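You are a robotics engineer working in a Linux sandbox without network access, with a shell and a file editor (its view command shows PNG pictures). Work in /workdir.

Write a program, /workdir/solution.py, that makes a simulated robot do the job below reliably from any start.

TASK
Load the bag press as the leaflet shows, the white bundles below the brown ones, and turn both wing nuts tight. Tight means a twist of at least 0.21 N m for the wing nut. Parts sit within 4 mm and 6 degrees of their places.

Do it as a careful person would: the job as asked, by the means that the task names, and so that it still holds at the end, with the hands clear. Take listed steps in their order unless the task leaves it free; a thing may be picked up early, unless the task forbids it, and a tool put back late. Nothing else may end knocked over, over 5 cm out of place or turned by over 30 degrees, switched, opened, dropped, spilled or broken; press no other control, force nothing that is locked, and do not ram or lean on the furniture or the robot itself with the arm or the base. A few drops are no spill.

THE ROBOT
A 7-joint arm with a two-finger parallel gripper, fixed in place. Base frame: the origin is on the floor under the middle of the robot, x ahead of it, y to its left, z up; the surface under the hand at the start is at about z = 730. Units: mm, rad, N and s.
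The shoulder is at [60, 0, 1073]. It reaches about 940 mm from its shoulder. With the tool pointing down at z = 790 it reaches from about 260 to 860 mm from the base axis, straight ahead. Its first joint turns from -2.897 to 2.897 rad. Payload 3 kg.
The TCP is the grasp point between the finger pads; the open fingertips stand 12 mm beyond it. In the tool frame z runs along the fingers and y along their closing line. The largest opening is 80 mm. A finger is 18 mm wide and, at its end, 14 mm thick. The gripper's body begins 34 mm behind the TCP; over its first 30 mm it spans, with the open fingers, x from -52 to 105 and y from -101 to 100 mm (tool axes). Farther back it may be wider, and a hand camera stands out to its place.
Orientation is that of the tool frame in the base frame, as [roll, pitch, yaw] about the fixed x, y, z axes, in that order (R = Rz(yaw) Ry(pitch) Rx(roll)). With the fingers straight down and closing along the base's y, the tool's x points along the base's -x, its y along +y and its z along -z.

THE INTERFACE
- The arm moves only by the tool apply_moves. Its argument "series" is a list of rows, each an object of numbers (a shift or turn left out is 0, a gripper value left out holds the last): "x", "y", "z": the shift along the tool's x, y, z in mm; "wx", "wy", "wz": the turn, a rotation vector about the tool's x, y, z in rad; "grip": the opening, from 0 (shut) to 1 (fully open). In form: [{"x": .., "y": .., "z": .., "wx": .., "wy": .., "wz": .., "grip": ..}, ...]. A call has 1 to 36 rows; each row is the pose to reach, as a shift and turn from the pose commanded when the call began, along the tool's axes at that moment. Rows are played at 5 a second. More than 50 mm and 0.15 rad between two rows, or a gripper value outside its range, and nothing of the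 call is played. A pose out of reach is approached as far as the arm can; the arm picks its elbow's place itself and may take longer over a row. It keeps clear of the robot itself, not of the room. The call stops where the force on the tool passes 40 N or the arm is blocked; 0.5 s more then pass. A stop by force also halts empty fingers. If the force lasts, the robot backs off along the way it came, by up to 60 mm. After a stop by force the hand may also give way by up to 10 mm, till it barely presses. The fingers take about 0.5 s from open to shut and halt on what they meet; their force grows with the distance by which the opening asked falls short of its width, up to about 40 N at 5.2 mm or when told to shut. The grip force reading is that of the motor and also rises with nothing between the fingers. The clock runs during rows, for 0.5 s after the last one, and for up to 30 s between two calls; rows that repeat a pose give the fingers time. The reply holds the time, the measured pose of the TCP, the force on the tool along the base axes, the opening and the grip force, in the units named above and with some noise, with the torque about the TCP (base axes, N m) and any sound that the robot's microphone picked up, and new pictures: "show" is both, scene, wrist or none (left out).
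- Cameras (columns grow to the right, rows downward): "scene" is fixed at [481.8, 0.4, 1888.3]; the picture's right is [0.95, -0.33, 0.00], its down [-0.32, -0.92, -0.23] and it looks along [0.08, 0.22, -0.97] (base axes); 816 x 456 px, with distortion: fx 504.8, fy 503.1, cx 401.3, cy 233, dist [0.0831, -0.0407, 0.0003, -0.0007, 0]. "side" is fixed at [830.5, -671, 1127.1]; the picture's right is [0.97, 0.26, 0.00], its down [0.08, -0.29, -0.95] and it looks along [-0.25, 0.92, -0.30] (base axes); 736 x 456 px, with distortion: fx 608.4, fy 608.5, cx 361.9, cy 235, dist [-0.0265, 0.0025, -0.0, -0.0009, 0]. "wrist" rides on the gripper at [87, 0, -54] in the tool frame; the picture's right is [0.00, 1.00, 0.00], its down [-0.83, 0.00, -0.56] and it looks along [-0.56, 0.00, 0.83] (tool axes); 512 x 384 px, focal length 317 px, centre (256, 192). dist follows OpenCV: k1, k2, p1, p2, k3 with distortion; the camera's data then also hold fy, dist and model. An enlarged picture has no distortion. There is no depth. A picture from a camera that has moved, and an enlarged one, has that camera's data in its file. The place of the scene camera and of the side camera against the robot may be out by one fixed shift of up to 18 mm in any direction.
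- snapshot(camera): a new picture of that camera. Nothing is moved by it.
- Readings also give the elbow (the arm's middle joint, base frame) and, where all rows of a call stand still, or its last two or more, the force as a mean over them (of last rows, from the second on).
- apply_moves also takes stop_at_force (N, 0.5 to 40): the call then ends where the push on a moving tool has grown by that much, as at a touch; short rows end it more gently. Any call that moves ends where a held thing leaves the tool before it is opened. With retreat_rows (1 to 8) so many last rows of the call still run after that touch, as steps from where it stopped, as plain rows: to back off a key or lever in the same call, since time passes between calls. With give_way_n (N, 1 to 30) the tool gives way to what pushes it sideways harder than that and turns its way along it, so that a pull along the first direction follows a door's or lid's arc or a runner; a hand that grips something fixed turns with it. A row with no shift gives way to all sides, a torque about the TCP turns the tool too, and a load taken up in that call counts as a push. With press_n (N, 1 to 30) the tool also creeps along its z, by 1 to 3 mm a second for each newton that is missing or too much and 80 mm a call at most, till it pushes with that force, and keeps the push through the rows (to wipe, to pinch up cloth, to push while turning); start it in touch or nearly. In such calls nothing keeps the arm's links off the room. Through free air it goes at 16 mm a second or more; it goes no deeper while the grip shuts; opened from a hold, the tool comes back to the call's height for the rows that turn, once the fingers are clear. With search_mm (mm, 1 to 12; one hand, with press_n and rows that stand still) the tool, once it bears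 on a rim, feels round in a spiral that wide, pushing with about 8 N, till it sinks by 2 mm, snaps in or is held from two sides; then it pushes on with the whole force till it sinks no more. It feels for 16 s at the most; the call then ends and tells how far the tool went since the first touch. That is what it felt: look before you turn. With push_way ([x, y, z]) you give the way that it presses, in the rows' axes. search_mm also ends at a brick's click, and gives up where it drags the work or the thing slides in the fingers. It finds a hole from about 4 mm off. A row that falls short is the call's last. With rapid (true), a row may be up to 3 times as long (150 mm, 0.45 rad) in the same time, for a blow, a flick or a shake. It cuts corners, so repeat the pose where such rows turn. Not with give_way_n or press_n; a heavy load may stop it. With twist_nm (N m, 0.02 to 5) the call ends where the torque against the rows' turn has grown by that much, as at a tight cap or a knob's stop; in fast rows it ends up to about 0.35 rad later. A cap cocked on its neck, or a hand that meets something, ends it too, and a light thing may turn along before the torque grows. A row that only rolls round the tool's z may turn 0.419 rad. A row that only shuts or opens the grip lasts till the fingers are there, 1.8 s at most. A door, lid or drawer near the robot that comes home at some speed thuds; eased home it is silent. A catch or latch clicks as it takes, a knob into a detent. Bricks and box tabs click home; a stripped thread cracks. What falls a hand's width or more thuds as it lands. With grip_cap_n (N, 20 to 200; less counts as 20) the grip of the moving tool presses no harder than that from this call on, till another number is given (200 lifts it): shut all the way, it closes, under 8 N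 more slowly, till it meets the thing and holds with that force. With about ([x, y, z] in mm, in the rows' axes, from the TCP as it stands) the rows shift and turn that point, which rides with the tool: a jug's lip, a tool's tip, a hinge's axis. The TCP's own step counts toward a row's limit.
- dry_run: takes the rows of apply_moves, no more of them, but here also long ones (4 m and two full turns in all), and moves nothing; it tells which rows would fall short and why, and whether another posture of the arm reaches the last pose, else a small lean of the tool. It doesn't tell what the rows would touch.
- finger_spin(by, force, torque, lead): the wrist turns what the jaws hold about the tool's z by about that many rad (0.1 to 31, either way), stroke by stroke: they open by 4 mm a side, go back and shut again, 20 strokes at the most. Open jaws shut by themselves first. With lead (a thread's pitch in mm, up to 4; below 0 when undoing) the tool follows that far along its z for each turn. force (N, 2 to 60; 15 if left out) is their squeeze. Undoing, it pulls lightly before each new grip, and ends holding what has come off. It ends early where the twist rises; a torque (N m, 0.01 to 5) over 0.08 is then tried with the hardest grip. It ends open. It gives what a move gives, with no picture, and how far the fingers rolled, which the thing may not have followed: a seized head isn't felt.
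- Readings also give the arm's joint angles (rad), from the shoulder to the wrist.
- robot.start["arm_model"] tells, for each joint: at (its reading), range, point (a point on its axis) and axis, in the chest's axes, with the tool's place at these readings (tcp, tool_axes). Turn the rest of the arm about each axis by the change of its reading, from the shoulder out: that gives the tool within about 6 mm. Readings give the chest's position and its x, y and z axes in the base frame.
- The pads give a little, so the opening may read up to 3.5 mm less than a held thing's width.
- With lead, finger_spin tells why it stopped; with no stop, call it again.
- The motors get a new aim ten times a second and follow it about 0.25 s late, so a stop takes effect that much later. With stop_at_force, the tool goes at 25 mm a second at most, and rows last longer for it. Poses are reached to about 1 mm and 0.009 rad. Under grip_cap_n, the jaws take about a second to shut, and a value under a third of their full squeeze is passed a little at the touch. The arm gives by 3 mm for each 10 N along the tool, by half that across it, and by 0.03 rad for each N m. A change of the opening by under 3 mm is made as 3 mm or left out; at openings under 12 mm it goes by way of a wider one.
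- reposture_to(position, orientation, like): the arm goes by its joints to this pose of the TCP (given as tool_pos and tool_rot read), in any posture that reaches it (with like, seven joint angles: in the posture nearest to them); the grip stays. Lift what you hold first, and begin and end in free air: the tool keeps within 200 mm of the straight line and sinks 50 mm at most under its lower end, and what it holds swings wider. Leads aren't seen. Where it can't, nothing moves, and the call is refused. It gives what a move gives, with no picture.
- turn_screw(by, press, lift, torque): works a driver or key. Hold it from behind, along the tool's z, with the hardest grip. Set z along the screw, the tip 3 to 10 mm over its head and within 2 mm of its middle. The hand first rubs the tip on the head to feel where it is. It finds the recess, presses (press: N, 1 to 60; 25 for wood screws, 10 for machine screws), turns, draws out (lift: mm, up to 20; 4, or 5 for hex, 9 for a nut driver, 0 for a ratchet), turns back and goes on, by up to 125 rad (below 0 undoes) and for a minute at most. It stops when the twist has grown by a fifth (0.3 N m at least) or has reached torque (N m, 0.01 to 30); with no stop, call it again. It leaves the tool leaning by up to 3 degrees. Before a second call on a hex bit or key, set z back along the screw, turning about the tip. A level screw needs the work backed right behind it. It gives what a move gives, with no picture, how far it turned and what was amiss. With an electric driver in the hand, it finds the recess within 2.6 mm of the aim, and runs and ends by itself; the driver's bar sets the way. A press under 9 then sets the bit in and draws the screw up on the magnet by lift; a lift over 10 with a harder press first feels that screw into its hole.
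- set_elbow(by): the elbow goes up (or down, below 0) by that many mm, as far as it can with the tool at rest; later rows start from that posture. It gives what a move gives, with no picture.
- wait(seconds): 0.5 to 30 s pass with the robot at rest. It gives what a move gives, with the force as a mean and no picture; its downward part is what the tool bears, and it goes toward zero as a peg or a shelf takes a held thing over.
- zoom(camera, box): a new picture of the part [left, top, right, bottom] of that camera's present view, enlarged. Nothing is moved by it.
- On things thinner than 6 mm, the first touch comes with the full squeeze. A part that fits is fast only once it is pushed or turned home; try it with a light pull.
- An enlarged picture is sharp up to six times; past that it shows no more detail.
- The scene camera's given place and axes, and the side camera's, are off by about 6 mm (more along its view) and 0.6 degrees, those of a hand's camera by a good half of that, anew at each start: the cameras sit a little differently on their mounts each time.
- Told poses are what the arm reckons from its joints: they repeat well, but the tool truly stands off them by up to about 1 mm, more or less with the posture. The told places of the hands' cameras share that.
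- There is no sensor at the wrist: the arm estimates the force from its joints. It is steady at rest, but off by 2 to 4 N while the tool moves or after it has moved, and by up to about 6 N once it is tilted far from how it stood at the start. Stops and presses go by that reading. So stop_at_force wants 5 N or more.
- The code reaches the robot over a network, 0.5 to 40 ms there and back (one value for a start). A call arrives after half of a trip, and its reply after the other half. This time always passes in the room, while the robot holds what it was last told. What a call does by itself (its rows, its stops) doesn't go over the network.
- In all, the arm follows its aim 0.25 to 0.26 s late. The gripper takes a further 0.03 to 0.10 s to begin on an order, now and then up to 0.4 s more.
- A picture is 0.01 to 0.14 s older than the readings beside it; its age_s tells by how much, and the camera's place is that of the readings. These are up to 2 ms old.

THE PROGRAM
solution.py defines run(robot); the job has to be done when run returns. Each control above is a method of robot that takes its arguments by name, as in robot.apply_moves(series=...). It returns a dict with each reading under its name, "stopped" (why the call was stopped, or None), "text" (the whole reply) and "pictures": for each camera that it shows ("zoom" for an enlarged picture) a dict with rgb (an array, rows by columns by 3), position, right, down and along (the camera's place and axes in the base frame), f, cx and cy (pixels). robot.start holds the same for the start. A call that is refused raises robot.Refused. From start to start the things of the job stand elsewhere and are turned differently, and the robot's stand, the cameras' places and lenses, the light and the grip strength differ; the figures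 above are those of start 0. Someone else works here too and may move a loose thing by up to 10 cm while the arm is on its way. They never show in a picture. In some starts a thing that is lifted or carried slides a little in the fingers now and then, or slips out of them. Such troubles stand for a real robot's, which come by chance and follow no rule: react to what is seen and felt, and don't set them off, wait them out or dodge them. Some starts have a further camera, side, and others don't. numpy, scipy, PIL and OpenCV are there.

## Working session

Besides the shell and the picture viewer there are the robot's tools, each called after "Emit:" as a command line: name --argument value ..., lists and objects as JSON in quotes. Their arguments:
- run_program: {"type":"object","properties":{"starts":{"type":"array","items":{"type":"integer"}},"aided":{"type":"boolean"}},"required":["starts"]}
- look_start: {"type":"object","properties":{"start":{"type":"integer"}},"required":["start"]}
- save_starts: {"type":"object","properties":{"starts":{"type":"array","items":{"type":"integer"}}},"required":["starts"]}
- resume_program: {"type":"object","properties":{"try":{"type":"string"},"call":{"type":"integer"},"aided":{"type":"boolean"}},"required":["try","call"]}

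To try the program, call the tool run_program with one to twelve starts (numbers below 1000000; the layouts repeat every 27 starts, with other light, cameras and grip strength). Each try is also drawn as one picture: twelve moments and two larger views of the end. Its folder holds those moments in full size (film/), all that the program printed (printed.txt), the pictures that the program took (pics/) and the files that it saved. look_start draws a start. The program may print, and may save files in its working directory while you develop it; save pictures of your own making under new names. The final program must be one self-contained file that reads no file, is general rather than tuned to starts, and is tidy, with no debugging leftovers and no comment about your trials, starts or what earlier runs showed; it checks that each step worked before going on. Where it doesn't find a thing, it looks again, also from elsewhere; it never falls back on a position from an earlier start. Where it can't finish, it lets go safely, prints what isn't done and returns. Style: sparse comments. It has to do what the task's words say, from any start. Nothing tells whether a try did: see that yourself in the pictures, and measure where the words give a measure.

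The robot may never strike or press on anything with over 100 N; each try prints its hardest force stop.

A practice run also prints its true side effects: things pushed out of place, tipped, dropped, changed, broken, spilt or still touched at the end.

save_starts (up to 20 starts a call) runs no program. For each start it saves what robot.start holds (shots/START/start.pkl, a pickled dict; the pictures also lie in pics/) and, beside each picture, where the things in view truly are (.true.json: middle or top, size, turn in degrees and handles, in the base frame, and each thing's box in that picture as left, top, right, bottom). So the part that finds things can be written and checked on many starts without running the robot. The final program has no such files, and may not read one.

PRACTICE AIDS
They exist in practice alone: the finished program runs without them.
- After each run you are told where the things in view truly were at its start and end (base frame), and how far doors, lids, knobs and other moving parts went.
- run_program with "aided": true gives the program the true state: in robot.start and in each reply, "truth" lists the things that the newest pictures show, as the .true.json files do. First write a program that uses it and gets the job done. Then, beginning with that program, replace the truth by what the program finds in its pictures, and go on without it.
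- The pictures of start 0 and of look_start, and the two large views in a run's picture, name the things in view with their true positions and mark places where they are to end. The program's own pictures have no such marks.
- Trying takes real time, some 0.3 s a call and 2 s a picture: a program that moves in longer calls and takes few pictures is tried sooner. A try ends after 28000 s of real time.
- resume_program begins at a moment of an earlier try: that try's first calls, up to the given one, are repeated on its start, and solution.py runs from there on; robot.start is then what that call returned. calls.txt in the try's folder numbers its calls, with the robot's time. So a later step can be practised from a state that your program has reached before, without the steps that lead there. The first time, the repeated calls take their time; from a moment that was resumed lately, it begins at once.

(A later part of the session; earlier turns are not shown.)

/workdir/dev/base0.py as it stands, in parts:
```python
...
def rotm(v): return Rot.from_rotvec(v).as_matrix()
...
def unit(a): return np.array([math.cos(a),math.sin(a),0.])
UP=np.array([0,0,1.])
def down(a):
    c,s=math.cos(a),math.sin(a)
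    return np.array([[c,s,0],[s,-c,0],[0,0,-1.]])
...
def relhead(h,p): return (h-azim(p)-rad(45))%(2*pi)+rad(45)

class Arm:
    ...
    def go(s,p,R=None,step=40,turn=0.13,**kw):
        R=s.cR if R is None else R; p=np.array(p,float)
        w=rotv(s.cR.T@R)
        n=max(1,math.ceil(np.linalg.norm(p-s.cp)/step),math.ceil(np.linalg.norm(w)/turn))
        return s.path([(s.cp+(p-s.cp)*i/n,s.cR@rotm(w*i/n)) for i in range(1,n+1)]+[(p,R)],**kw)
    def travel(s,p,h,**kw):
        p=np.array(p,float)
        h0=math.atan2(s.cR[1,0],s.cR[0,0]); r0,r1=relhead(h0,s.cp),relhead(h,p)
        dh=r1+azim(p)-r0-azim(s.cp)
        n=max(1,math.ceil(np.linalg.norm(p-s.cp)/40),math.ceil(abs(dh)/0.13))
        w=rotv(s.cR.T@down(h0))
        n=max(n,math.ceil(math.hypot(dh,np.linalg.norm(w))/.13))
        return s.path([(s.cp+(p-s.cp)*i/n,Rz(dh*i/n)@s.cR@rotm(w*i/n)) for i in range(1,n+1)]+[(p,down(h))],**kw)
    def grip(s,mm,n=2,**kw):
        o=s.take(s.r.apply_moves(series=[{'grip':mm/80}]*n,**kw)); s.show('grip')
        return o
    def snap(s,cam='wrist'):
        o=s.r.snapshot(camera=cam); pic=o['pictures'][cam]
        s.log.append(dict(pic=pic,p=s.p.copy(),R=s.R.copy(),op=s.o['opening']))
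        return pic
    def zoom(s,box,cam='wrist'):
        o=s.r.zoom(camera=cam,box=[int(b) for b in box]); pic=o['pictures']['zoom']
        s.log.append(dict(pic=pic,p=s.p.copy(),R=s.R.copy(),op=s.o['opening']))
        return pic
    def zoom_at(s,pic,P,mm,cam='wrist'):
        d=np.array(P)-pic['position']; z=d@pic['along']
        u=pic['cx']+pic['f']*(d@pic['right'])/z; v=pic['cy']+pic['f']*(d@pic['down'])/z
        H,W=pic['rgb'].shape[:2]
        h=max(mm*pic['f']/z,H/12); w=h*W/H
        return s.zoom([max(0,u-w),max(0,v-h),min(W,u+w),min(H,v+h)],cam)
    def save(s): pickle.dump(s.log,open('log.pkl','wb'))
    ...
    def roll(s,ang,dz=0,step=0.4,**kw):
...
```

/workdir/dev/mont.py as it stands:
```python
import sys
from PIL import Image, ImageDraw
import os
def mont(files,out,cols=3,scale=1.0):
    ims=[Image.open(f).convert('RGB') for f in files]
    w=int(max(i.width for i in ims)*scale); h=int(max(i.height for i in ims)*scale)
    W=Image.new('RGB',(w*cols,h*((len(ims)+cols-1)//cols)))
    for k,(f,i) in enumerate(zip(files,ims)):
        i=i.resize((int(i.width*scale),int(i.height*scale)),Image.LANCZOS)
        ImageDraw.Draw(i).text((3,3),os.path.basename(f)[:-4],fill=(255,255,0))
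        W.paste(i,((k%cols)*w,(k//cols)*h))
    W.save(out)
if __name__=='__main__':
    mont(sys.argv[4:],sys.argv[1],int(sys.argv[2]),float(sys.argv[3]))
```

View /workdir/tmp/a.png

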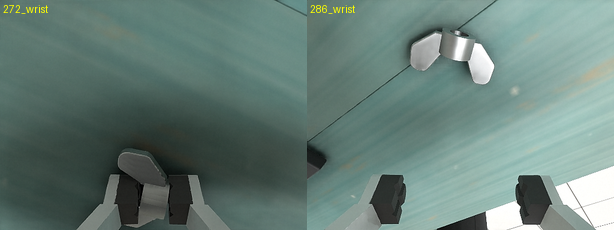

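```bash
cd /workdir; cat > dev/e13.py <<'EOF'
def run(robot):
    a=Arm(robot); S=a.snap('side')
    a.show=lambda tag:print(tag,a.p,a.o['force'],a.o['ft_torque'][2],a.o['opening'],np.round(a.q[4:],1),a.o['time_s'],(a.o['stopped'] or '')[:50],a.o.get('sound',''))
    C=np.array([448,343,0.]); H=rad(-42)
    c=np.array([633,124,739.]); u=unit(rad(176)); h=rad(356)
    al=rad(42)
    R=down(h)@rotm([0,al,0])
    p=c+6.5*u; p[2]=746.5
    a.go(p+60*UP,R,grip=64); a.go(p+10*UP); a.go(p,stop_at_force=8)
    a.grip(0,grip_cap_n=200)
    a.go(p+200*UP,down(h))
    h=H+rad(290)
    p=C+7.5*unit(h)+(860+19.5)*UP
    a.travel(C+950*UP,h)
    R2=down(h)@rotm([0,al-pi/2,0])
    a.go(p+50*UP,R2); a.go(p+8*UP); a.go(p-4*UP,step=1.5,stop_at_force=6)
    a.grip(64); a.zoom_at(S,p,70,'side')
    a.go(a.cp-40*a.cR[:,2]); a.go(C+950*UP,down(h)); 
    a.go(C+920*UP); a.go(C+(860+19)*UP,step=10,stop_at_force=8); a.grip(0)
    a.go(C+910*UP); a.zoom([128,192,384,384])
    p=C+108*unit(H)
    a.travel(p+910*UP,rad(10)); a.go(p+(872+19+4)*UP)
    o=a.go(p+884*UP,step=1,stop_at_force=8)
    a.roll(pi,step=.2,press_n=6,twist_nm=0.3); a.grip(62)
    a.roll(-pi)
    for k in range(4):
        a.grip(0); a.roll(pi,dz=.75,step=.3,twist_nm=0.4); a.grip(62); a.roll(-pi)
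    a.go(a.cp+30*UP); a.zoom_at(S,C+840*UP,90,'side')
    a.save()
EOF
cat dev/base0.py dev/e13.py > solution.py
```

```text
(no output)
```

Emit:
resume_program --try "015_start0" --call 240

```text
start 0: the program ran to its end; ended at 399 s after 43 calls; force stops 0; side effects: none; picture: runs/016_start0/film.png
truly, at the start (base frame, mm): press bed middle [448.0, 343.0, 801.0], turned -42.0 degrees; white bag bundle middle [210.0, 414.0, 738.0], turned -60.0 degrees; press board middle [599.0, 179.0, 735.0], turned 45.0 degrees; white bag bundle middle [403.0, 207.0, 738.0], turned 147.0 degrees; press board middle [676.0, 137.0, 735.0], turned 46.0 degrees; brown bag bundle middle [490.0, 693.0, 738.0], turned 166.0 degrees; press board middle [841.0, 8.0, 735.0], turned -173.0 degrees; brown bag bundle middle [121.0, 546.0, 738.0], turned 57.0 degrees; press beam middle [680.0, 422.0, 741.0], turned -56.0 degrees; washer middle [317.0, 605.0, 748.0], turned -40.0 degrees; washer middle [359.0, 570.0, 748.0], turned -40.0 degrees; wing nut middle [454.0, 500.0, 739.0], turned 19.0 degrees; wing nut middle [375.0, 798.0, 739.0], turned 161.0 degrees; washer rest middle [301.0, 618.0, 738.0], turned -40.0 degrees
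truly, at the end (base frame, mm): press bed middle [448.0, 343.0, 801.0], turned -42.0 degrees; white bag bundle middle [448.0, 342.0, 778.0], turned -42.0 degrees; press board middle [447.0, 344.0, 765.0], turned 138.0 degrees; white bag bundle middle [449.0, 342.0, 752.0], turned 138.0 degrees; press board middle [447.0, 344.0, 791.0], turned 138.0 degrees; brown bag bundle middle [447.0, 343.0, 830.0], turned 138.0 degrees; press board middle [448.0, 342.0, 817.0], turned 138.0 degrees; brown bag bundle middle [449.0, 342.0, 804.0], turned -42.0 degrees; press beam middle [448.0, 342.0, 849.0], turned -42.0 degrees; washer middle [528.0, 270.0, 862.0], turned -42.0 degrees; washer middle [366.0, 414.0, 862.0], turned -41.0 degrees; wing nut middle [367.0, 415.0, 881.0], turned 159.0 degrees; wing nut middle [633.0, 124.0, 739.0], turned 176.0 degrees; leaflet middle [798.0, 548.0, 863.0], turned -44.0 degrees; washer rest middle [301.0, 618.0, 738.0], turned -40.0 degrees
.3  
go [446.1 335.1 929.8] [-3.5, -1.8, 0.5] -0.14 0.0 [ 2.   0.4 -2.4] 334.4  
go [444.8 335.8 887.6] [-1.9, 1.2, 0.3] -0.11 0.0 [ 2.2  0.4 -2.6] 335.5  
go [445.  336.6 876. ] [-1.6, -2.1, 0.5] 0.06 0.0 [ 2.2  0.4 -2.6] 338.0  
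grip [445.  336.6 876. ] [-1.7, -2.1, 0.4] 0.05 64.1 [ 2.2  0.4 -2.6] 339.4  
go [434.4 308.7 902.1] [-1.4, 0.0, 0.2] -0.02 64.1 [ 2.1  0.4 -2.5] 340.3  
go [448. 343. 950.] [-1.6, 1.5, -1.2] 0.05 64.1 [-0.   0.7 -0.5] 342.5  
go [448.2 343.2 920.4] [-1.4, 2.3, 0.6] 0.02 64.1 [-0.   0.7 -0.5] 343.4  
go [448.  343.  879.5] [-2.1, 2.4, -1.0] 0.2 64.1 [-0.   0.6 -0.5] 345.7  
grip [448.  343.  879.5] [-2.1, 2.3, -1.1] 0.21 0.0 [-0.   0.6 -0.5] 347.0  
go [448.  342.9 910.2] [-0.5, 1.8, -0.3] -0.03 0.0 [-0.   0.6 -0.5] 347.9  
go [528.  270.7 909.7] [-2.4, 1.4, -1.4] -0.06 0.0 [-0.1  0.7 -2.7] 352.1  
go [528.  270.9 894.9] [-2.1, 1.3, -2.0] -0.01 0.0 [-0.1  0.6 -2.7] 353.0  
go [528.1 270.7 885.2] [-3.9, -0.7, 0.8] 0.05 0.0 [-0.1  0.6 -2.7] 355.9  
roll [528.6 270.3 885.3] [-1.3, 0.9, 5.7] -0.01 0.0 [0.1 0.6 0.3] 359.6  
grip [528.4 270.3 885.3] [-0.3, 0.5, -1.9] 0.01 61.9 [0.1 0.6 0.3] 361.7  
roll [528.1 270.4 883.1] [-2.2, 1.2, 0.3] -0.03 61.9 [-0.1  0.6 -2.7] 363.8  
grip [528.  270.9 883.1] [-2.2, 4.2, -0.7] -0.07 9.0 [-0.1  0.6 -2.7] 365.1  
roll [527.9 271.  882.8] [-0.3, 2.7, 2.3] 0.02 9.0 [0.1 0.6 0.3] 369.4  
grip [527.7 270.5 882.5] [-1.3, 1.0, 0.1] 0.0 62.4 [0.1 0.6 0.3] 370.7  
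roll [528.2 271.  882.1] [-3.7, 2.3, 0.1] -0.03 62.4 [-0.1  0.6 -2.7] 372.8  
grip [528.2 271.  882.6] [-2.9, 1.6, 0.3] -0.01 9.0 [-0.1  0.6 -2.7] 374.1  
roll [528.  271.  882.1] [-1.1, 3.0, 2.8] -0.09 9.0 [0.1 0.6 0.3] 377.7  
grip [527.8 270.7 881.6] [-1.1, 1.1, -0.2] 0.0 62.2 [0.1 0.6 0.3] 379.0  
roll [527.8 271.  881.3] [-0.9, 0.9, -0.4] -0.03 62.2 [-0.1  0.6 -2.7] 381.1  
grip [527.8 270.9 881.3] [-0.5, 0.3, -0.5] -0.02 9.0 [-0.1  0.6 -2.7] 382.4  
roll [528.3 270.9 881.1] [-3.2, 1.8, 0.9] 0.04 9.0 [0.1 0.6 0.3] 386.3  
grip [528.2 270.7 880.9] [-3.3, 1.8, 0.0] 0.01 62.2 [0.1 0.6 0.3] 387.6  
roll [528.4 269.9 881.1] [-0.6, 1.4, -0.4] 0.02 62.2 [-0.1  0.6 -2.7] 389.7  
grip [528.2 270.6 881.1] [0.0, 3.0, 0.2] 0.1 9.0 [-0.1  0.6 -2.7] 391.0  
roll [528.  270.5 880.2] [0.6, 2.1, 0.1] -0.03 9.2 [0.1 0.6 0.3] 394.2  
grip [527.8 270.5 880. ] [-0.3, 2.1, -0.7] -0.05 62.4 [0.1 0.6 0.3] 395.5  
roll [527.8 270.2 880. ] [-1.4, 1.4, 1.1] 0.01 62.4 [-0.1  0.6 -2.7] 397.6  
go [527.8 270.3 909.8] [-0.3, 0.5, 0.3] -0.07 62.4 [-0.1  0.7 -2.7] 398.5
```

```bash
cd /workdir; R=$(ls -d runs/* | tail -1); tail -1 $R/calls.txt; head -20 $R/printed.txt; python3 dev/mont.py tmp/a.png 3 0.7 $(ls $R/pics/*.png | tail -3)
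```

```text
283 398.5 s zoom
go [626.3 124.4 806.5] [-1.8, 2.0, -1.3] -0.16 64.1 [ 0.4 -0.6 -3. ] 323.7  
go [626.4 124.9 778.1] [-0.6, 0.2, -1.3] -0.03 64.1 [ 0.1 -0.6 -2.6] 324.6  
go [626.7 124.7 773.3] [-0.9, 1.4, -0.4] -0.12 64.1 [ 0.  -0.6 -2.5] 325.4  
grip [626.7 124.7 773.3] [-0.9, 1.5, -0.4] -0.13 0.0 [ 0.  -0.6 -2.5] 326.7  
go [626.6 123.7 946.2] [-1.8, 1.4, -0.7] 0.07 0.0 [ 0.   0.8 -2.9] 328.6  
go [447.6 343.1 950.5] [-1.5, 0.6, -0.9] 0.02 0.0 [-0.   0.8 -0.5] 332.3  
go [446.1 335.1 929.8] [-3.5, -1.8, 0.5] -0.14 0.0 [ 2.   0.4 -2.4] 334.4  
go [444.8 335.8 887.6] [-1.9, 1.2, 0.3] -0.11 0.0 [ 2.2  0.4 -2.6] 335.5  
go [445.  336.6 876. ] [-1.6, -2.1, 0.5] 0.06 0.0 [ 2.2  0.4 -2.6] 338.0  
grip [445.  336.6 876. ] [-1.7, -2.1, 0.4] 0.05 64.1 [ 2.2  0.4 -2.6] 339.4  
go [434.4 308.7 902.1] [-1.4, 0.0, 0.2] -0.02 64.1 [ 2.1  0.4 -2.5] 340.3  
go [448. 343. 950.] [-1.6, 1.5, -1.2] 0.05 64.1 [-0.   0.7 -0.5] 342.5  
go [448.2 343.2 920.4] [-1.4, 2.3, 0.6] 0.02 64.1 [-0.   0.7 -0.5] 343.4  
go [448.  343.  879.5] [-2.1, 2.4, -1.0] 0.2 64.1 [-0.   0.6 -0.5] 345.7  
grip [448.  343.  879.5] [-2.1, 2.3, -1.1] 0.21 0.0 [-0.   0.6 -0.5] 347.0  
go [448.  342.9 910.2] [-0.5, 1.8, -0.3] -0.03 0.0 [-0.   0.6 -0.5] 347.9  
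go [528.  270.7 909.7] [-2.4, 1.4, -1.4] -0.06 0.0 [-0.1  0.7 -2.7] 352.1  
go [528.  270.9 894.9] [-2.1, 1.3, -2.0] -0.01 0.0 [-0.1  0.6 -2.7] 353.0  
go [528.1 270.7 885.2] [-3.9, -0.7, 0.8] 0.05 0.0 [-0.1  0.6 -2.7] 355.9  
roll [528.6 270.3 885.3] [-1.3, 0.9, 5.7] -0.01 0.0 [0.1 0.6 0.3] 359.6  
```

View /workdir/tmp/a.png

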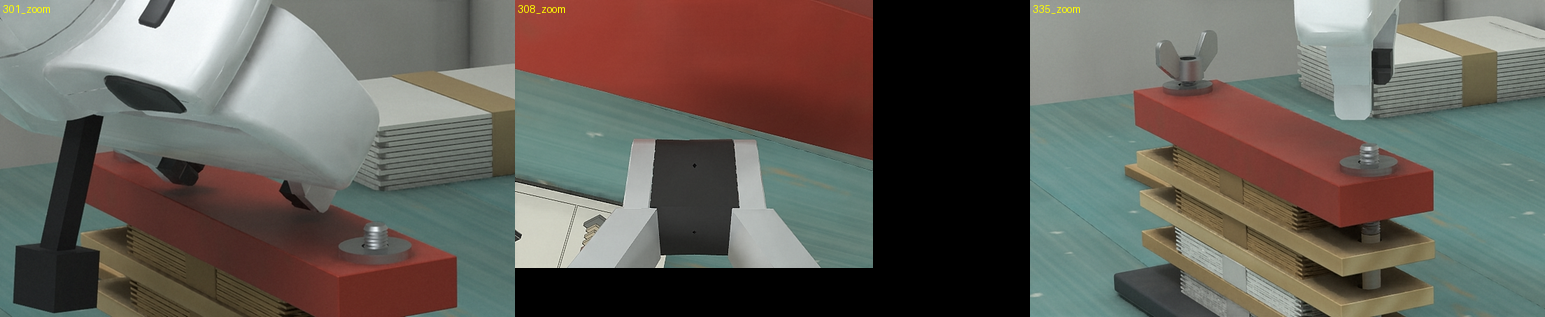

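```bash
cd /workdir; sed -i 's/al=rad(42)/al=rad(28)/; s/h=H+rad(290)/h=H+rad(270)/' dev/e13.py; cat dev/base0.py dev/e13.py > solution.py
```

```text
(no output)
```

Emit:
resume_program --try "015_start0" --call 240

```text
start 0: the program ran to its end; ended at 397 s after 43 calls; force stops 0; side effects: none; picture: runs/017_start0/film.png
truly, at the start (base frame, mm): press bed middle [448.0, 343.0, 801.0], turned -42.0 degrees; white bag bundle middle [210.0, 414.0, 738.0], turned -60.0 degrees; press board middle [599.0, 179.0, 735.0], turned 45.0 degrees; white bag bundle middle [403.0, 207.0, 738.0], turned 147.0 degrees; press board middle [676.0, 137.0, 735.0], turned 46.0 degrees; brown bag bundle middle [490.0, 693.0, 738.0], turned 166.0 degrees; press board middle [841.0, 8.0, 735.0], turned -173.0 degrees; brown bag bundle middle [121.0, 546.0, 738.0], turned 57.0 degrees; press beam middle [680.0, 422.0, 741.0], turned -56.0 degrees; washer middle [317.0, 605.0, 748.0], turned -40.0 degrees; washer middle [359.0, 570.0, 748.0], turned -40.0 degrees; wing nut middle [454.0, 500.0, 739.0], turned 19.0 degrees; wing nut middle [375.0, 798.0, 739.0], turned 161.0 degrees; washer rest middle [301.0, 618.0, 738.0], turned -40.0 degrees
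truly, at the end (base frame, mm): press bed middle [448.0, 342.0, 801.0], turned -42.0 degrees; white bag bundle middle [447.0, 342.0, 778.0], turned -42.0 degrees; press board middle [447.0, 344.0, 765.0], turned 138.0 degrees; white bag bundle middle [449.0, 342.0, 752.0], turned 138.0 degrees; press board middle [447.0, 343.0, 791.0], turned 138.0 degrees; brown bag bundle middle [447.0, 343.0, 830.0], turned 138.0 degrees; press board middle [448.0, 341.0, 817.0], turned 138.0 degrees; brown bag bundle middle [449.0, 342.0, 804.0], turned -42.0 degrees; press beam middle [447.0, 342.0, 849.0], turned -42.0 degrees; washer middle [528.0, 270.0, 862.0], turned -42.0 degrees; washer middle [367.0, 414.0, 862.0], turned -41.0 degrees; wing nut middle [367.0, 414.0, 881.0], turned 159.0 degrees; wing nut middle [528.0, 270.0, 878.0], turned -173.0 degrees; leaflet middle [798.0, 548.0, 863.0], turned -44.0 degrees; washer rest middle [301.0, 618.0, 738.0], turned -40.0 degrees
37.5  
go [443.6 337.3 879.6] [-1.8, -0.2, 3.0] -0.15 49.0 [ 2.9  0.8 -2.3] 339.9 stopped in row 9: the force on the tool changed by 
grip [443.6 337.2 879.5] [-1.8, 0.1, 1.1] -0.11 64.1 [ 2.9  0.8 -2.3] 340.8  
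go [419.4 311.7 898.3] [-3.1, 0.0, 0.8] -0.21 64.1 [ 2.8  0.8 -2.4] 341.7  
go [447.8 343.4 949.5] [-3.7, 1.8, -0.3] 0.12 64.1 [ 0.7  0.9 -0.6] 344.3  
go [448.  342.8 919.7] [-1.6, 2.9, 0.7] 0.1 64.1 [ 0.7  0.9 -0.6] 345.2  
go [447.9 342.7 879.1] [-0.6, 2.9, 1.2] 0.05 64.1 [ 0.8  0.8 -0.7] 347.6  
grip [447.8 342.7 879.2] [-0.5, 2.9, 1.2] 0.05 49.0 [ 0.8  0.8 -0.7] 348.7  
go [448.1 343.1 910.1] [-2.9, 1.1, -0.3] 0.06 49.0 [ 0.8  0.8 -0.6] 349.6  
go [528.1 270.3 909.6] [-1.9, -0.3, -0.2] 0.03 49.0 [ 0.4  0.7 -3. ] 354.5  
go [528.  270.4 895.4] [-3.7, 1.0, -1.6] 0.03 49.0 [ 0.4  0.7 -3.1] 355.4  
go [528.1 270.8 892.1] [-2.7, 2.8, 0.0] 0.02 49.0 [ 0.4  0.7 -3.1] 357.2 stopped in row 6: the force on the tool changed by 
roll [528.7 271.2 887.8] [-2.5, 2.4, 4.6] 0.06 49.0 [ 0.8  0.8 -0.2] 362.1  
grip [528.8 271.2 887.8] [-2.9, 2.7, 0.7] 0.04 62.2 [ 0.8  0.8 -0.2] 363.6  
roll [527.6 271.5 885.8] [-1.5, 1.5, 1.2] -0.01 62.2 [ 0.3  0.6 -3. ] 365.8  
grip [527.9 271.  886. ] [-1.2, 0.8, -0.6] 0.02 49.3 [ 0.3  0.7 -3. ] 366.9  
roll [529.8 271.5 885.4] [2.8, 4.3, -0.7] 0.01 49.3 [ 0.8  0.8 -0.2] 369.6  
grip [528.1 270.8 884.7] [-1.5, 1.9, 0.3] 0.01 62.2 [ 0.8  0.8 -0.2] 370.7  
roll [528.1 271.1 885. ] [-3.1, 2.8, 0.0] -0.03 62.2 [ 0.3  0.6 -3. ] 372.8  
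grip [528.1 270.8 885.1] [-2.1, -0.4, 0.6] -0.01 49.6 [ 0.3  0.7 -3. ] 373.9  
roll [529.4 270.9 884.3] [1.0, 1.9, 0.5] -0.02 49.6 [ 0.8  0.8 -0.2] 376.6  
grip [528.6 271.3 884.3] [-2.3, 1.0, -0.6] -0.06 61.6 [ 0.8  0.8 -0.2] 377.7  
roll [528.3 271.2 884.6] [-2.1, 1.0, 0.1] -0.07 61.6 [ 0.3  0.6 -3. ] 379.8  
grip [528.2 270.2 884. ] [-3.0, -1.1, 0.6] 0.01 49.8 [ 0.3  0.6 -3. ] 381.4  
roll [529.1 270.5 883.4] [1.8, -2.1, -0.7] -0.05 49.8 [ 0.8  0.8 -0.2] 384.2  
grip [529.1 270.4 883.4] [-2.4, 1.2, -1.5] -0.09 61.6 [ 0.8  0.8 -0.2] 385.8  
roll [528.3 271.2 883.5] [-1.9, 1.4, 0.5] 0.0 61.6 [ 0.3  0.7 -3. ] 388.0  
grip [528.7 269.8 883.2] [-0.3, -1.6, -0.7] -0.04 49.8 [ 0.3  0.6 -3. ] 389.6  
roll [529.2 270.2 882.7] [3.0, -0.8, 0.0] 0.03 49.8 [ 0.8  0.8 -0.2] 392.7  
grip [529.2 270.1 882.7] [-0.9, 0.9, 0.0] 0.07 61.6 [ 0.8  0.8 -0.2] 394.2  
roll [528.2 270.9 882.2] [-1.7, 0.8, -1.0] 0.08 61.6 [ 0.3  0.6 -3. ] 396.3  
go [528.  271.1 912.5] [-0.9, -0.1, 0.8] -0.01 61.6 [ 0.2  0.7 -3. ] 397.2
```

```bash
cd /workdir; R=$(ls -d runs/* | tail -1); tail -1 $R/calls.txt; head -8 $R/printed.txt; cat > dev/e14.py <<'EOF'
def run(robot):
    a=Arm(robot); S=a.snap('side')
    a.show=lambda tag:None
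    C=np.array([447.6,342.7,0.]); H=rad(-42)
    P=[C-108*unit(H),C+108*unit(H)]; hs=[rad(159-90-180+90+180-180),rad(10)]
    hs=[rad(159.6-360+180+360-180-180+180),rad(10)]
    hs=[rad(159.6),rad(190)]
    z=[886.5,883.]
    for k in range(22):
        i=k%2 if k>4 else 0
        h=hs[i]+pi
        if not 180<math.degrees(relhead(h,P[i]))<375: h=hs[i]
        a.travel(P[i]+910*UP,h,grip=62); a.go(P[i]+z[i]*UP); a.grip(0)
        T=[]; t0=a.o['ft_torque'][2]; h0=math.atan2(a.R[1,0],a.R[0,0])
        for j in range(4):
            o=a.roll(pi/4,dz=.19,step=.2,twist_nm=1.5); T.append(o['ft_torque'][2])
            if o['stopped'] or o.get('sound'): print(o['stopped'],o.get('sound')); break
        print(i,round(a.p[2],1),a.o['opening'],t0,T,a.o['force'])
        hs[i]=math.atan2(a.R[1,0],a.R[0,0]); z[i]-=.75
        a.grip(62); a.go(a.cp+30*UP)
    a.zoom_at(S,C+840*UP,90,'side')
    a.save()
EOF
cat dev/base0.py dev/e14.py > solution.py
```

```text
283 397.2 s zoom
go [625.7 124.9 807.3] [-1.8, 1.0, -0.5] -0.11 64.1 [ 0.3 -0.2 -3. ] 323.5  
go [626.3 124.3 756.7] [-0.1, 2.1, -0.9] -0.11 64.1 [ 0.3 -0.3 -3. ] 324.6  
go [626.8 124.1 746.4] [-1.3, 0.8, 0.0] -0.1 64.1 [ 0.3 -0.3 -3. ] 325.7  
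grip [626.8 124.1 746.5] [-1.3, 0.8, 0.0] -0.1 49.0 [ 0.3 -0.3 -3. ] 326.8  
go [627.1 123.9 946.7] [-0.3, 1.3, -1.7] -0.03 49.0 [ 0.2  0.8 -3. ] 328.5  
go [449.1 343.2 950.5] [-2.5, 1.0, -0.6] -0.06 49.0 [ 0.1  0.8 -0.2] 332.9  
go [443.3 338.  929. ] [-3.1, 0.2, -1.2] -0.27 49.0 [ 2.9  0.6 -2.8] 336.4  
go [443.3 337.6 887.9] [-2.0, -1.2, -0.8] -0.05 49.0 [ 2.9  0.7 -2.6] 337.5  
```

Emit:
resume_program --try "017_start0" --call 283

```text
start 0: the program ran to its end; ended at 721 s after 192 calls; force stops 0; side effects: none; picture: runs/018_start0/film.png
truly, at the start (base frame, mm): press bed middle [448.0, 343.0, 801.0], turned -42.0 degrees; white bag bundle middle [210.0, 414.0, 738.0], turned -60.0 degrees; press board middle [599.0, 179.0, 735.0], turned 45.0 degrees; white bag bundle middle [403.0, 207.0, 738.0], turned 147.0 degrees; press board middle [676.0, 137.0, 735.0], turned 46.0 degrees; brown bag bundle middle [490.0, 693.0, 738.0], turned 166.0 degrees; press board middle [841.0, 8.0, 735.0], turned -173.0 degrees; brown bag bundle middle [121.0, 546.0, 738.0], turned 57.0 degrees; press beam middle [680.0, 422.0, 741.0], turned -56.0 degrees; washer middle [317.0, 605.0, 748.0], turned -40.0 degrees; washer middle [359.0, 570.0, 748.0], turned -40.0 degrees; wing nut middle [454.0, 500.0, 739.0], turned 19.0 degrees; wing nut middle [375.0, 798.0, 739.0], turned 161.0 degrees; washer rest middle [301.0, 618.0, 738.0], turned -40.0 degrees
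truly, at the end (base frame, mm): press bed middle [428.0, 219.0, 800.0], turned 26.0 degrees; white bag bundle middle [429.0, 219.0, 775.0], turned 25.0 degrees; press board middle [427.0, 220.0, 763.0], turned -155.0 degrees; white bag bundle middle [429.0, 221.0, 750.0], turned -155.0 degrees; press board middle [428.0, 219.0, 788.0], turned -155.0 degrees; brown bag bundle middle [427.0, 219.0, 827.0], turned -155.0 degrees; press board middle [429.0, 219.0, 814.0], turned -154.0 degrees; brown bag bundle middle [430.0, 220.0, 801.0], turned 26.0 degrees; press beam middle [428.0, 219.0, 845.0], turned 26.0 degrees; washer middle [525.0, 265.0, 859.0], turned 44.0 degrees; washer middle [330.0, 172.0, 857.0], turned 25.0 degrees; wing nut middle [330.0, 172.0, 872.0], turned 80.0 degrees; wing nut middle [525.0, 265.0, 874.0], turned 109.0 degrees; leaflet middle [798.0, 548.0, 863.0], turned -44.0 degrees; washer rest middle [301.0, 618.0, 738.0], turned -40.0 degrees
0 885.4 49.0 -0.05 [0.05, 0.07, 0.0, 0.09] [-0.5, 0.7, -1.9]
0 884.7 49.0 0.11 [0.07, 0.06, -0.03, 0.2] [2.9, -4.5, -1.3]
0 883.9 49.0 0.1 [0.15, 0.11, 0.04, 0.05] [-4.8, -5.0, 0.2]
0 883.6 49.0 0.02 [0.0, 0.02, 0.05, -0.06] [2.7, -2.6, -0.1]
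0 882.8 49.0 0.05 [-0.03, 0.07, 0.04, 0.04] [2.7, 1.2, -0.9]
1 882.6 49.3 -0.02 [0.04, 0.04, 0.11, -0.1] [6.9, 2.3, 1.7]
0 882.7 49.0 0.09 [-0.01, 0.04, -0.01, 0.04] [3.5, -1.0, -0.3]
1 881.5 49.8 0.04 [-0.02, 0.15, 0.16, 0.05] [4.1, -0.2, -0.1]
0 881.6 49.0 0.07 [0.11, 0.08, 0.15, 0.05] [4.2, -1.6, 0.1]
1 881.0 49.3 0.05 [0.06, 0.06, 0.03, 0.01] [4.5, 1.3, 0.2]
0 880.7 49.0 0.22 [0.01, 0.12, 0.04, 0.1] [2.0, -1.7, 0.5]
1 880.5 49.3 0.04 [0.16, 0.08, 0.11, 0.2] [5.3, 3.3, -0.5]
stopped in row 4: the held thing left the tool; the commanded pose is now the measured one None
0 880.2 39.2 0.01 [0.02, 0.13, 0.12, -0.04] [-2.7, 2.2, -0.8]
stopped in row 4: the held thing left the tool; the commanded pose is now the measured one None
1 879.1 17.4 -0.01 [0.07, 0.17, 0.34, -0.08] [-1.2, 3.5, 0.9]
stopped in row 3: the torque grew by the amount asked; the commanded pose is now the measured one None
0 880.2 18.2 0.03 [0.31, 0.21, 0.84] [0.3, 3.2, -0.3]
stopped in row 3: the torque grew by the amount asked; the commanded pose is now the measured one None
1 879.2 17.9 0.08 [0.04, 0.18, 0.94] [-3.3, 2.2, -0.4]
stopped in row 4: the held thing left the tool; the commanded pose is now the measured one None
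0 878.8 0.0 0.71 [-0.02] [-1.5, 3.1, 1.3]
1 875.9 19.6 0.63 [1.25, 1.03, 1.04, 0.84] [4.9, 3.4, -0.7]
0 876.8 0.0 0.05 [-0.08, 0.02, 0.04, 0.02] [-0.4, 1.8, 0.7]
stopped in row 3: the torque grew by the amount asked; the commanded pose is now the measured one None
1 877.7 18.8 0.78 [1.02, 0.17, 1.1] [-0.4, -2.7, -0.4]
0 876.7 0.0 0.01 [0.04, 0.01, -0.06, -0.06] [-0.8, 2.8, -0.5]
stopped in row 3: the torque grew by the amount asked; the commanded pose is now the measured one None
1 876.6 21.3 0.95 [1.13] [-5.7, -6.7, 1.2]
```

```bash
cd /workdir; cat > dev/e15.py <<'EOF'
def run(robot):
    a=Arm(robot); S=a.snap('side')
    a.show=lambda tag:None
    C=np.array([447.6,342.2,0.]); H=rad(-42)
    P=[C-108*unit(H),C+108*unit(H)]
    hs=[rad(159+90),rad(187+90)]
    z=[868+14.5,865+14.5]
    done=[0,0]
    for k in range(22):
        i=k%2 if k>3 else 0
        h=hs[i]+pi
        if not 195<math.degrees(relhead(h,P[i]))<375: h=hs[i]
        a.travel(P[i]+915*UP,h,grip=62); a.go(P[i]+z[i]*UP); a.grip(0)
        T=[]; t0=a.o['ft_torque'][2]; op=a.o['opening']
        n=2 if k<6 else 10
        for j in range(n):
            o=a.roll(pi/n,dz=.75/n,step=.16,twist_nm=0.6); T.append(o['ft_torque'][2])
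            if o['stopped'] or T[-1]>.55: print(o['stopped'], set(o)-set(robot.start)); done[i]+=1; break
        print(i,round(a.p[2],1),op,a.o['opening'],t0,T,a.o['force'],round(math.degrees(math.atan2(a.R[1,0],a.R[0,0]))))
        hs[i]=math.atan2(a.R[1,0],a.R[0,0]); z[i]-=.75
        a.grip(62); 
        if k>5: a.zoom([128,192,384,384])
        a.go(a.cp+35*UP)
        if min(done)>=2: break
    a.zoom_at(S,C+840*UP,90,'side')
    a.save()
EOF
cat dev/base0.py dev/e15.py > solution.py
```

```text
(no output)
```

Emit:
resume_program --try "017_start0" --call 283

```text
start 0: the program ran to its end; ended at 725 s after 280 calls; force stops 0; side effects: none; picture: runs/019_start0/film.png
truly, at the start (base frame, mm): press bed middle [448.0, 343.0, 801.0], turned -42.0 degrees; white bag bundle middle [210.0, 414.0, 738.0], turned -60.0 degrees; press board middle [599.0, 179.0, 735.0], turned 45.0 degrees; white bag bundle middle [403.0, 207.0, 738.0], turned 147.0 degrees; press board middle [676.0, 137.0, 735.0], turned 46.0 degrees; brown bag bundle middle [490.0, 693.0, 738.0], turned 166.0 degrees; press board middle [841.0, 8.0, 735.0], turned -173.0 degrees; brown bag bundle middle [121.0, 546.0, 738.0], turned 57.0 degrees; press beam middle [680.0, 422.0, 741.0], turned -56.0 degrees; washer middle [317.0, 605.0, 748.0], turned -40.0 degrees; washer middle [359.0, 570.0, 748.0], turned -40.0 degrees; wing nut middle [454.0, 500.0, 739.0], turned 19.0 degrees; wing nut middle [375.0, 798.0, 739.0], turned 161.0 degrees; washer rest middle [301.0, 618.0, 738.0], turned -40.0 degrees
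truly, at the end (base frame, mm): press bed middle [446.0, 341.0, 801.0], turned -42.0 degrees; white bag bundle middle [446.0, 342.0, 776.0], turned -42.0 degrees; press board middle [446.0, 343.0, 764.0], turned 138.0 degrees; white bag bundle middle [447.0, 341.0, 751.0], turned 138.0 degrees; press board middle [446.0, 343.0, 789.0], turned 138.0 degrees; brown bag bundle middle [446.0, 343.0, 828.0], turned 138.0 degrees; press board middle [447.0, 341.0, 815.0], turned 138.0 degrees; brown bag bundle middle [448.0, 342.0, 802.0], turned -42.0 degrees; press beam middle [447.0, 342.0, 846.0], turned -42.0 degrees; washer middle [527.0, 270.0, 859.0], turned -43.0 degrees; washer middle [366.0, 414.0, 860.0], turned -42.0 degrees; wing nut middle [366.0, 413.0, 875.0], turned -137.0 degrees; wing nut middle [527.0, 269.0, 874.0], turned -161.0 degrees; leaflet middle [798.0, 548.0, 863.0], turned -44.0 degrees; washer rest middle [301.0, 618.0, 738.0], turned -40.0 degrees
0 881.5 17.4 17.4 -0.01 [0.0, -0.03] [-4.5, -1.5, -0.2] 70
0 881.2 17.4 17.4 0.11 [0.09, 0.1] [-5.2, 3.3, 1.7] 70
0 881.2 17.4 17.4 0.09 [0.09, 0.09] [-4.3, 3.1, -0.6] 70
0 880.3 17.4 17.4 0.08 [0.08, 0.08] [-4.6, 2.4, -0.2] 69
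0 879.4 17.6 17.6 0.06 [0.06, 0.06] [-3.3, 1.2, -1.6] 69
1 879.3 17.4 17.4 0.03 [0.0, 0.0] [-1.5, -4.7, -0.1] 45
0 912.3 0.0 0.0 0.03 [0.04, 0.04, 0.04, 0.04, 0.04, 0.04, 0.04, 0.04, 0.04, 0.04] [-0.6, 1.3, 0.1] 45
1 878.0 17.4 17.4 0.06 [0.09, -0.04, 0.03, -0.04, -0.05, 0.01, 0.06, 0.05, 0.09, 0.09] [3.1, -2.5, -0.9] 116
0 877.3 50.1 50.1 -0.02 [0.01, -0.03, 0.11, 0.09, 0.01, 0.02, -0.07, 0.04, 0.03, 0.03] [5.6, 7.2, -1.2] -135
1 877.4 17.4 17.4 0.03 [-0.12, -0.04, -0.02, -0.05, 0.03, 0.06, 0.18, 0.03, 0.01, 0.12] [1.9, -1.9, -0.4] 116
0 877.1 50.1 50.1 0.18 [-0.03, 0.05, 0.1, 0.11, 0.05, 0.09, -0.02, 0.12, 0.01, 0.18] [-7.3, -4.8, 3.3] -135
1 875.5 17.4 17.4 0.12 [-0.08, -0.01, 0.02, 0.08, 0.1, 0.14, 0.07, 0.08, 0.19, 0.01] [-2.2, -4.4, 0.9] 116
0 876.4 50.1 50.1 0.11 [0.08, 0.01, 0.12, 0.06, 0.02, 0.03, 0.02, 0.06, -0.01, -0.04] [-9.0, -4.4, 5.4] -135
1 875.8 17.4 17.4 0.08 [0.04, -0.15, 0.01, 0.12, 0.19, 0.16, 0.19, 0.2, 0.01, 0.06] [-0.2, -2.7, 0.7] 115
0 875.4 50.1 50.1 0.02 [0.02, 0.04, -0.19, 0.07, 0.11, 0.07, 0.09, -0.01, 0.01, 0.0] [-7.4, -6.0, 2.6] -135
1 874.1 17.4 17.6 0.07 [0.23, 0.12, 0.07, 0.19, 0.14, 0.21, 0.17, 0.26, 0.41, 0.04] [-3.7, 1.4, -1.3] 115
0 874.3 50.1 50.1 0.12 [0.12, 0.24, 0.02, 0.11, 0.07, 0.08, 0.14, 0.18, -0.05, 0.05] [-7.5, -5.6, 1.7] -136
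stopped in row 2: the torque grew by the amount asked; the commanded pose is now the measured one {"joints allow a turn about the tool's z of", 'stopped in row 2'}
1 875.0 17.4 17.6 0.14 [0.17, -0.02, 0.68] [-3.0, 2.6, 0.3] -107
0 874.6 50.1 50.1 0.1 [0.13, 0.22, 0.12, 0.08, 0.01, 0.06, 0.12, -0.14, -0.17, 0.0] [-10.3, -6.2, 8.0] -136
stopped in row 2: the torque grew by the amount asked; the commanded pose is now the measured one {"joints allow a turn about the tool's z of", 'stopped in row 2'}
1 873.9 17.6 17.6 0.22 [0.57] [-0.2, 1.4, 2.5] -108
0 873.4 50.1 50.1 0.02 [0.11, 0.0, 0.16, 0.13, 0.1, 0.09, 0.09, 0.04, 0.19, 0.07] [-8.1, -6.9, 4.7] -137
stopped in row 2: the torque grew by the amount asked; the commanded pose is now the measured one {"joints allow a turn about the tool's z of", 'stopped in row 2'}
1 873.6 17.6 17.6 0.3 [0.77] [0.4, -0.6, 0.3] -108
```

```bash
cd /workdir; R=$(ls -d runs/* | tail -1); head -8 $R/printed.txt; python3 dev/mont.py tmp/a.png 6 0.45 $(ls $R/pics/*zoom.png | tail -12)
```

```text
0 881.5 17.4 17.4 -0.01 [0.0, -0.03] [-4.5, -1.5, -0.2] 70
0 881.2 17.4 17.4 0.11 [0.09, 0.1] [-5.2, 3.3, 1.7] 70
0 881.2 17.4 17.4 0.09 [0.09, 0.09] [-4.3, 3.1, -0.6] 70
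0 880.3 17.4 17.4 0.08 [0.08, 0.08] [-4.6, 2.4, -0.2] 69
0 879.4 17.6 17.6 0.06 [0.06, 0.06] [-3.3, 1.2, -1.6] 69
1 879.3 17.4 17.4 0.03 [0.0, 0.0] [-1.5, -4.7, -0.1] 45
0 912.3 0.0 0.0 0.03 [0.04, 0.04, 0.04, 0.04, 0.04, 0.04, 0.04, 0.04, 0.04, 0.04] [-0.6, 1.3, 0.1] 45
1 878.0 17.4 17.4 0.06 [0.09, -0.04, 0.03, -0.04, -0.05, 0.01, 0.06, 0.05, 0.09, 0.09] [3.1, -2.5, -0.9] 116
```

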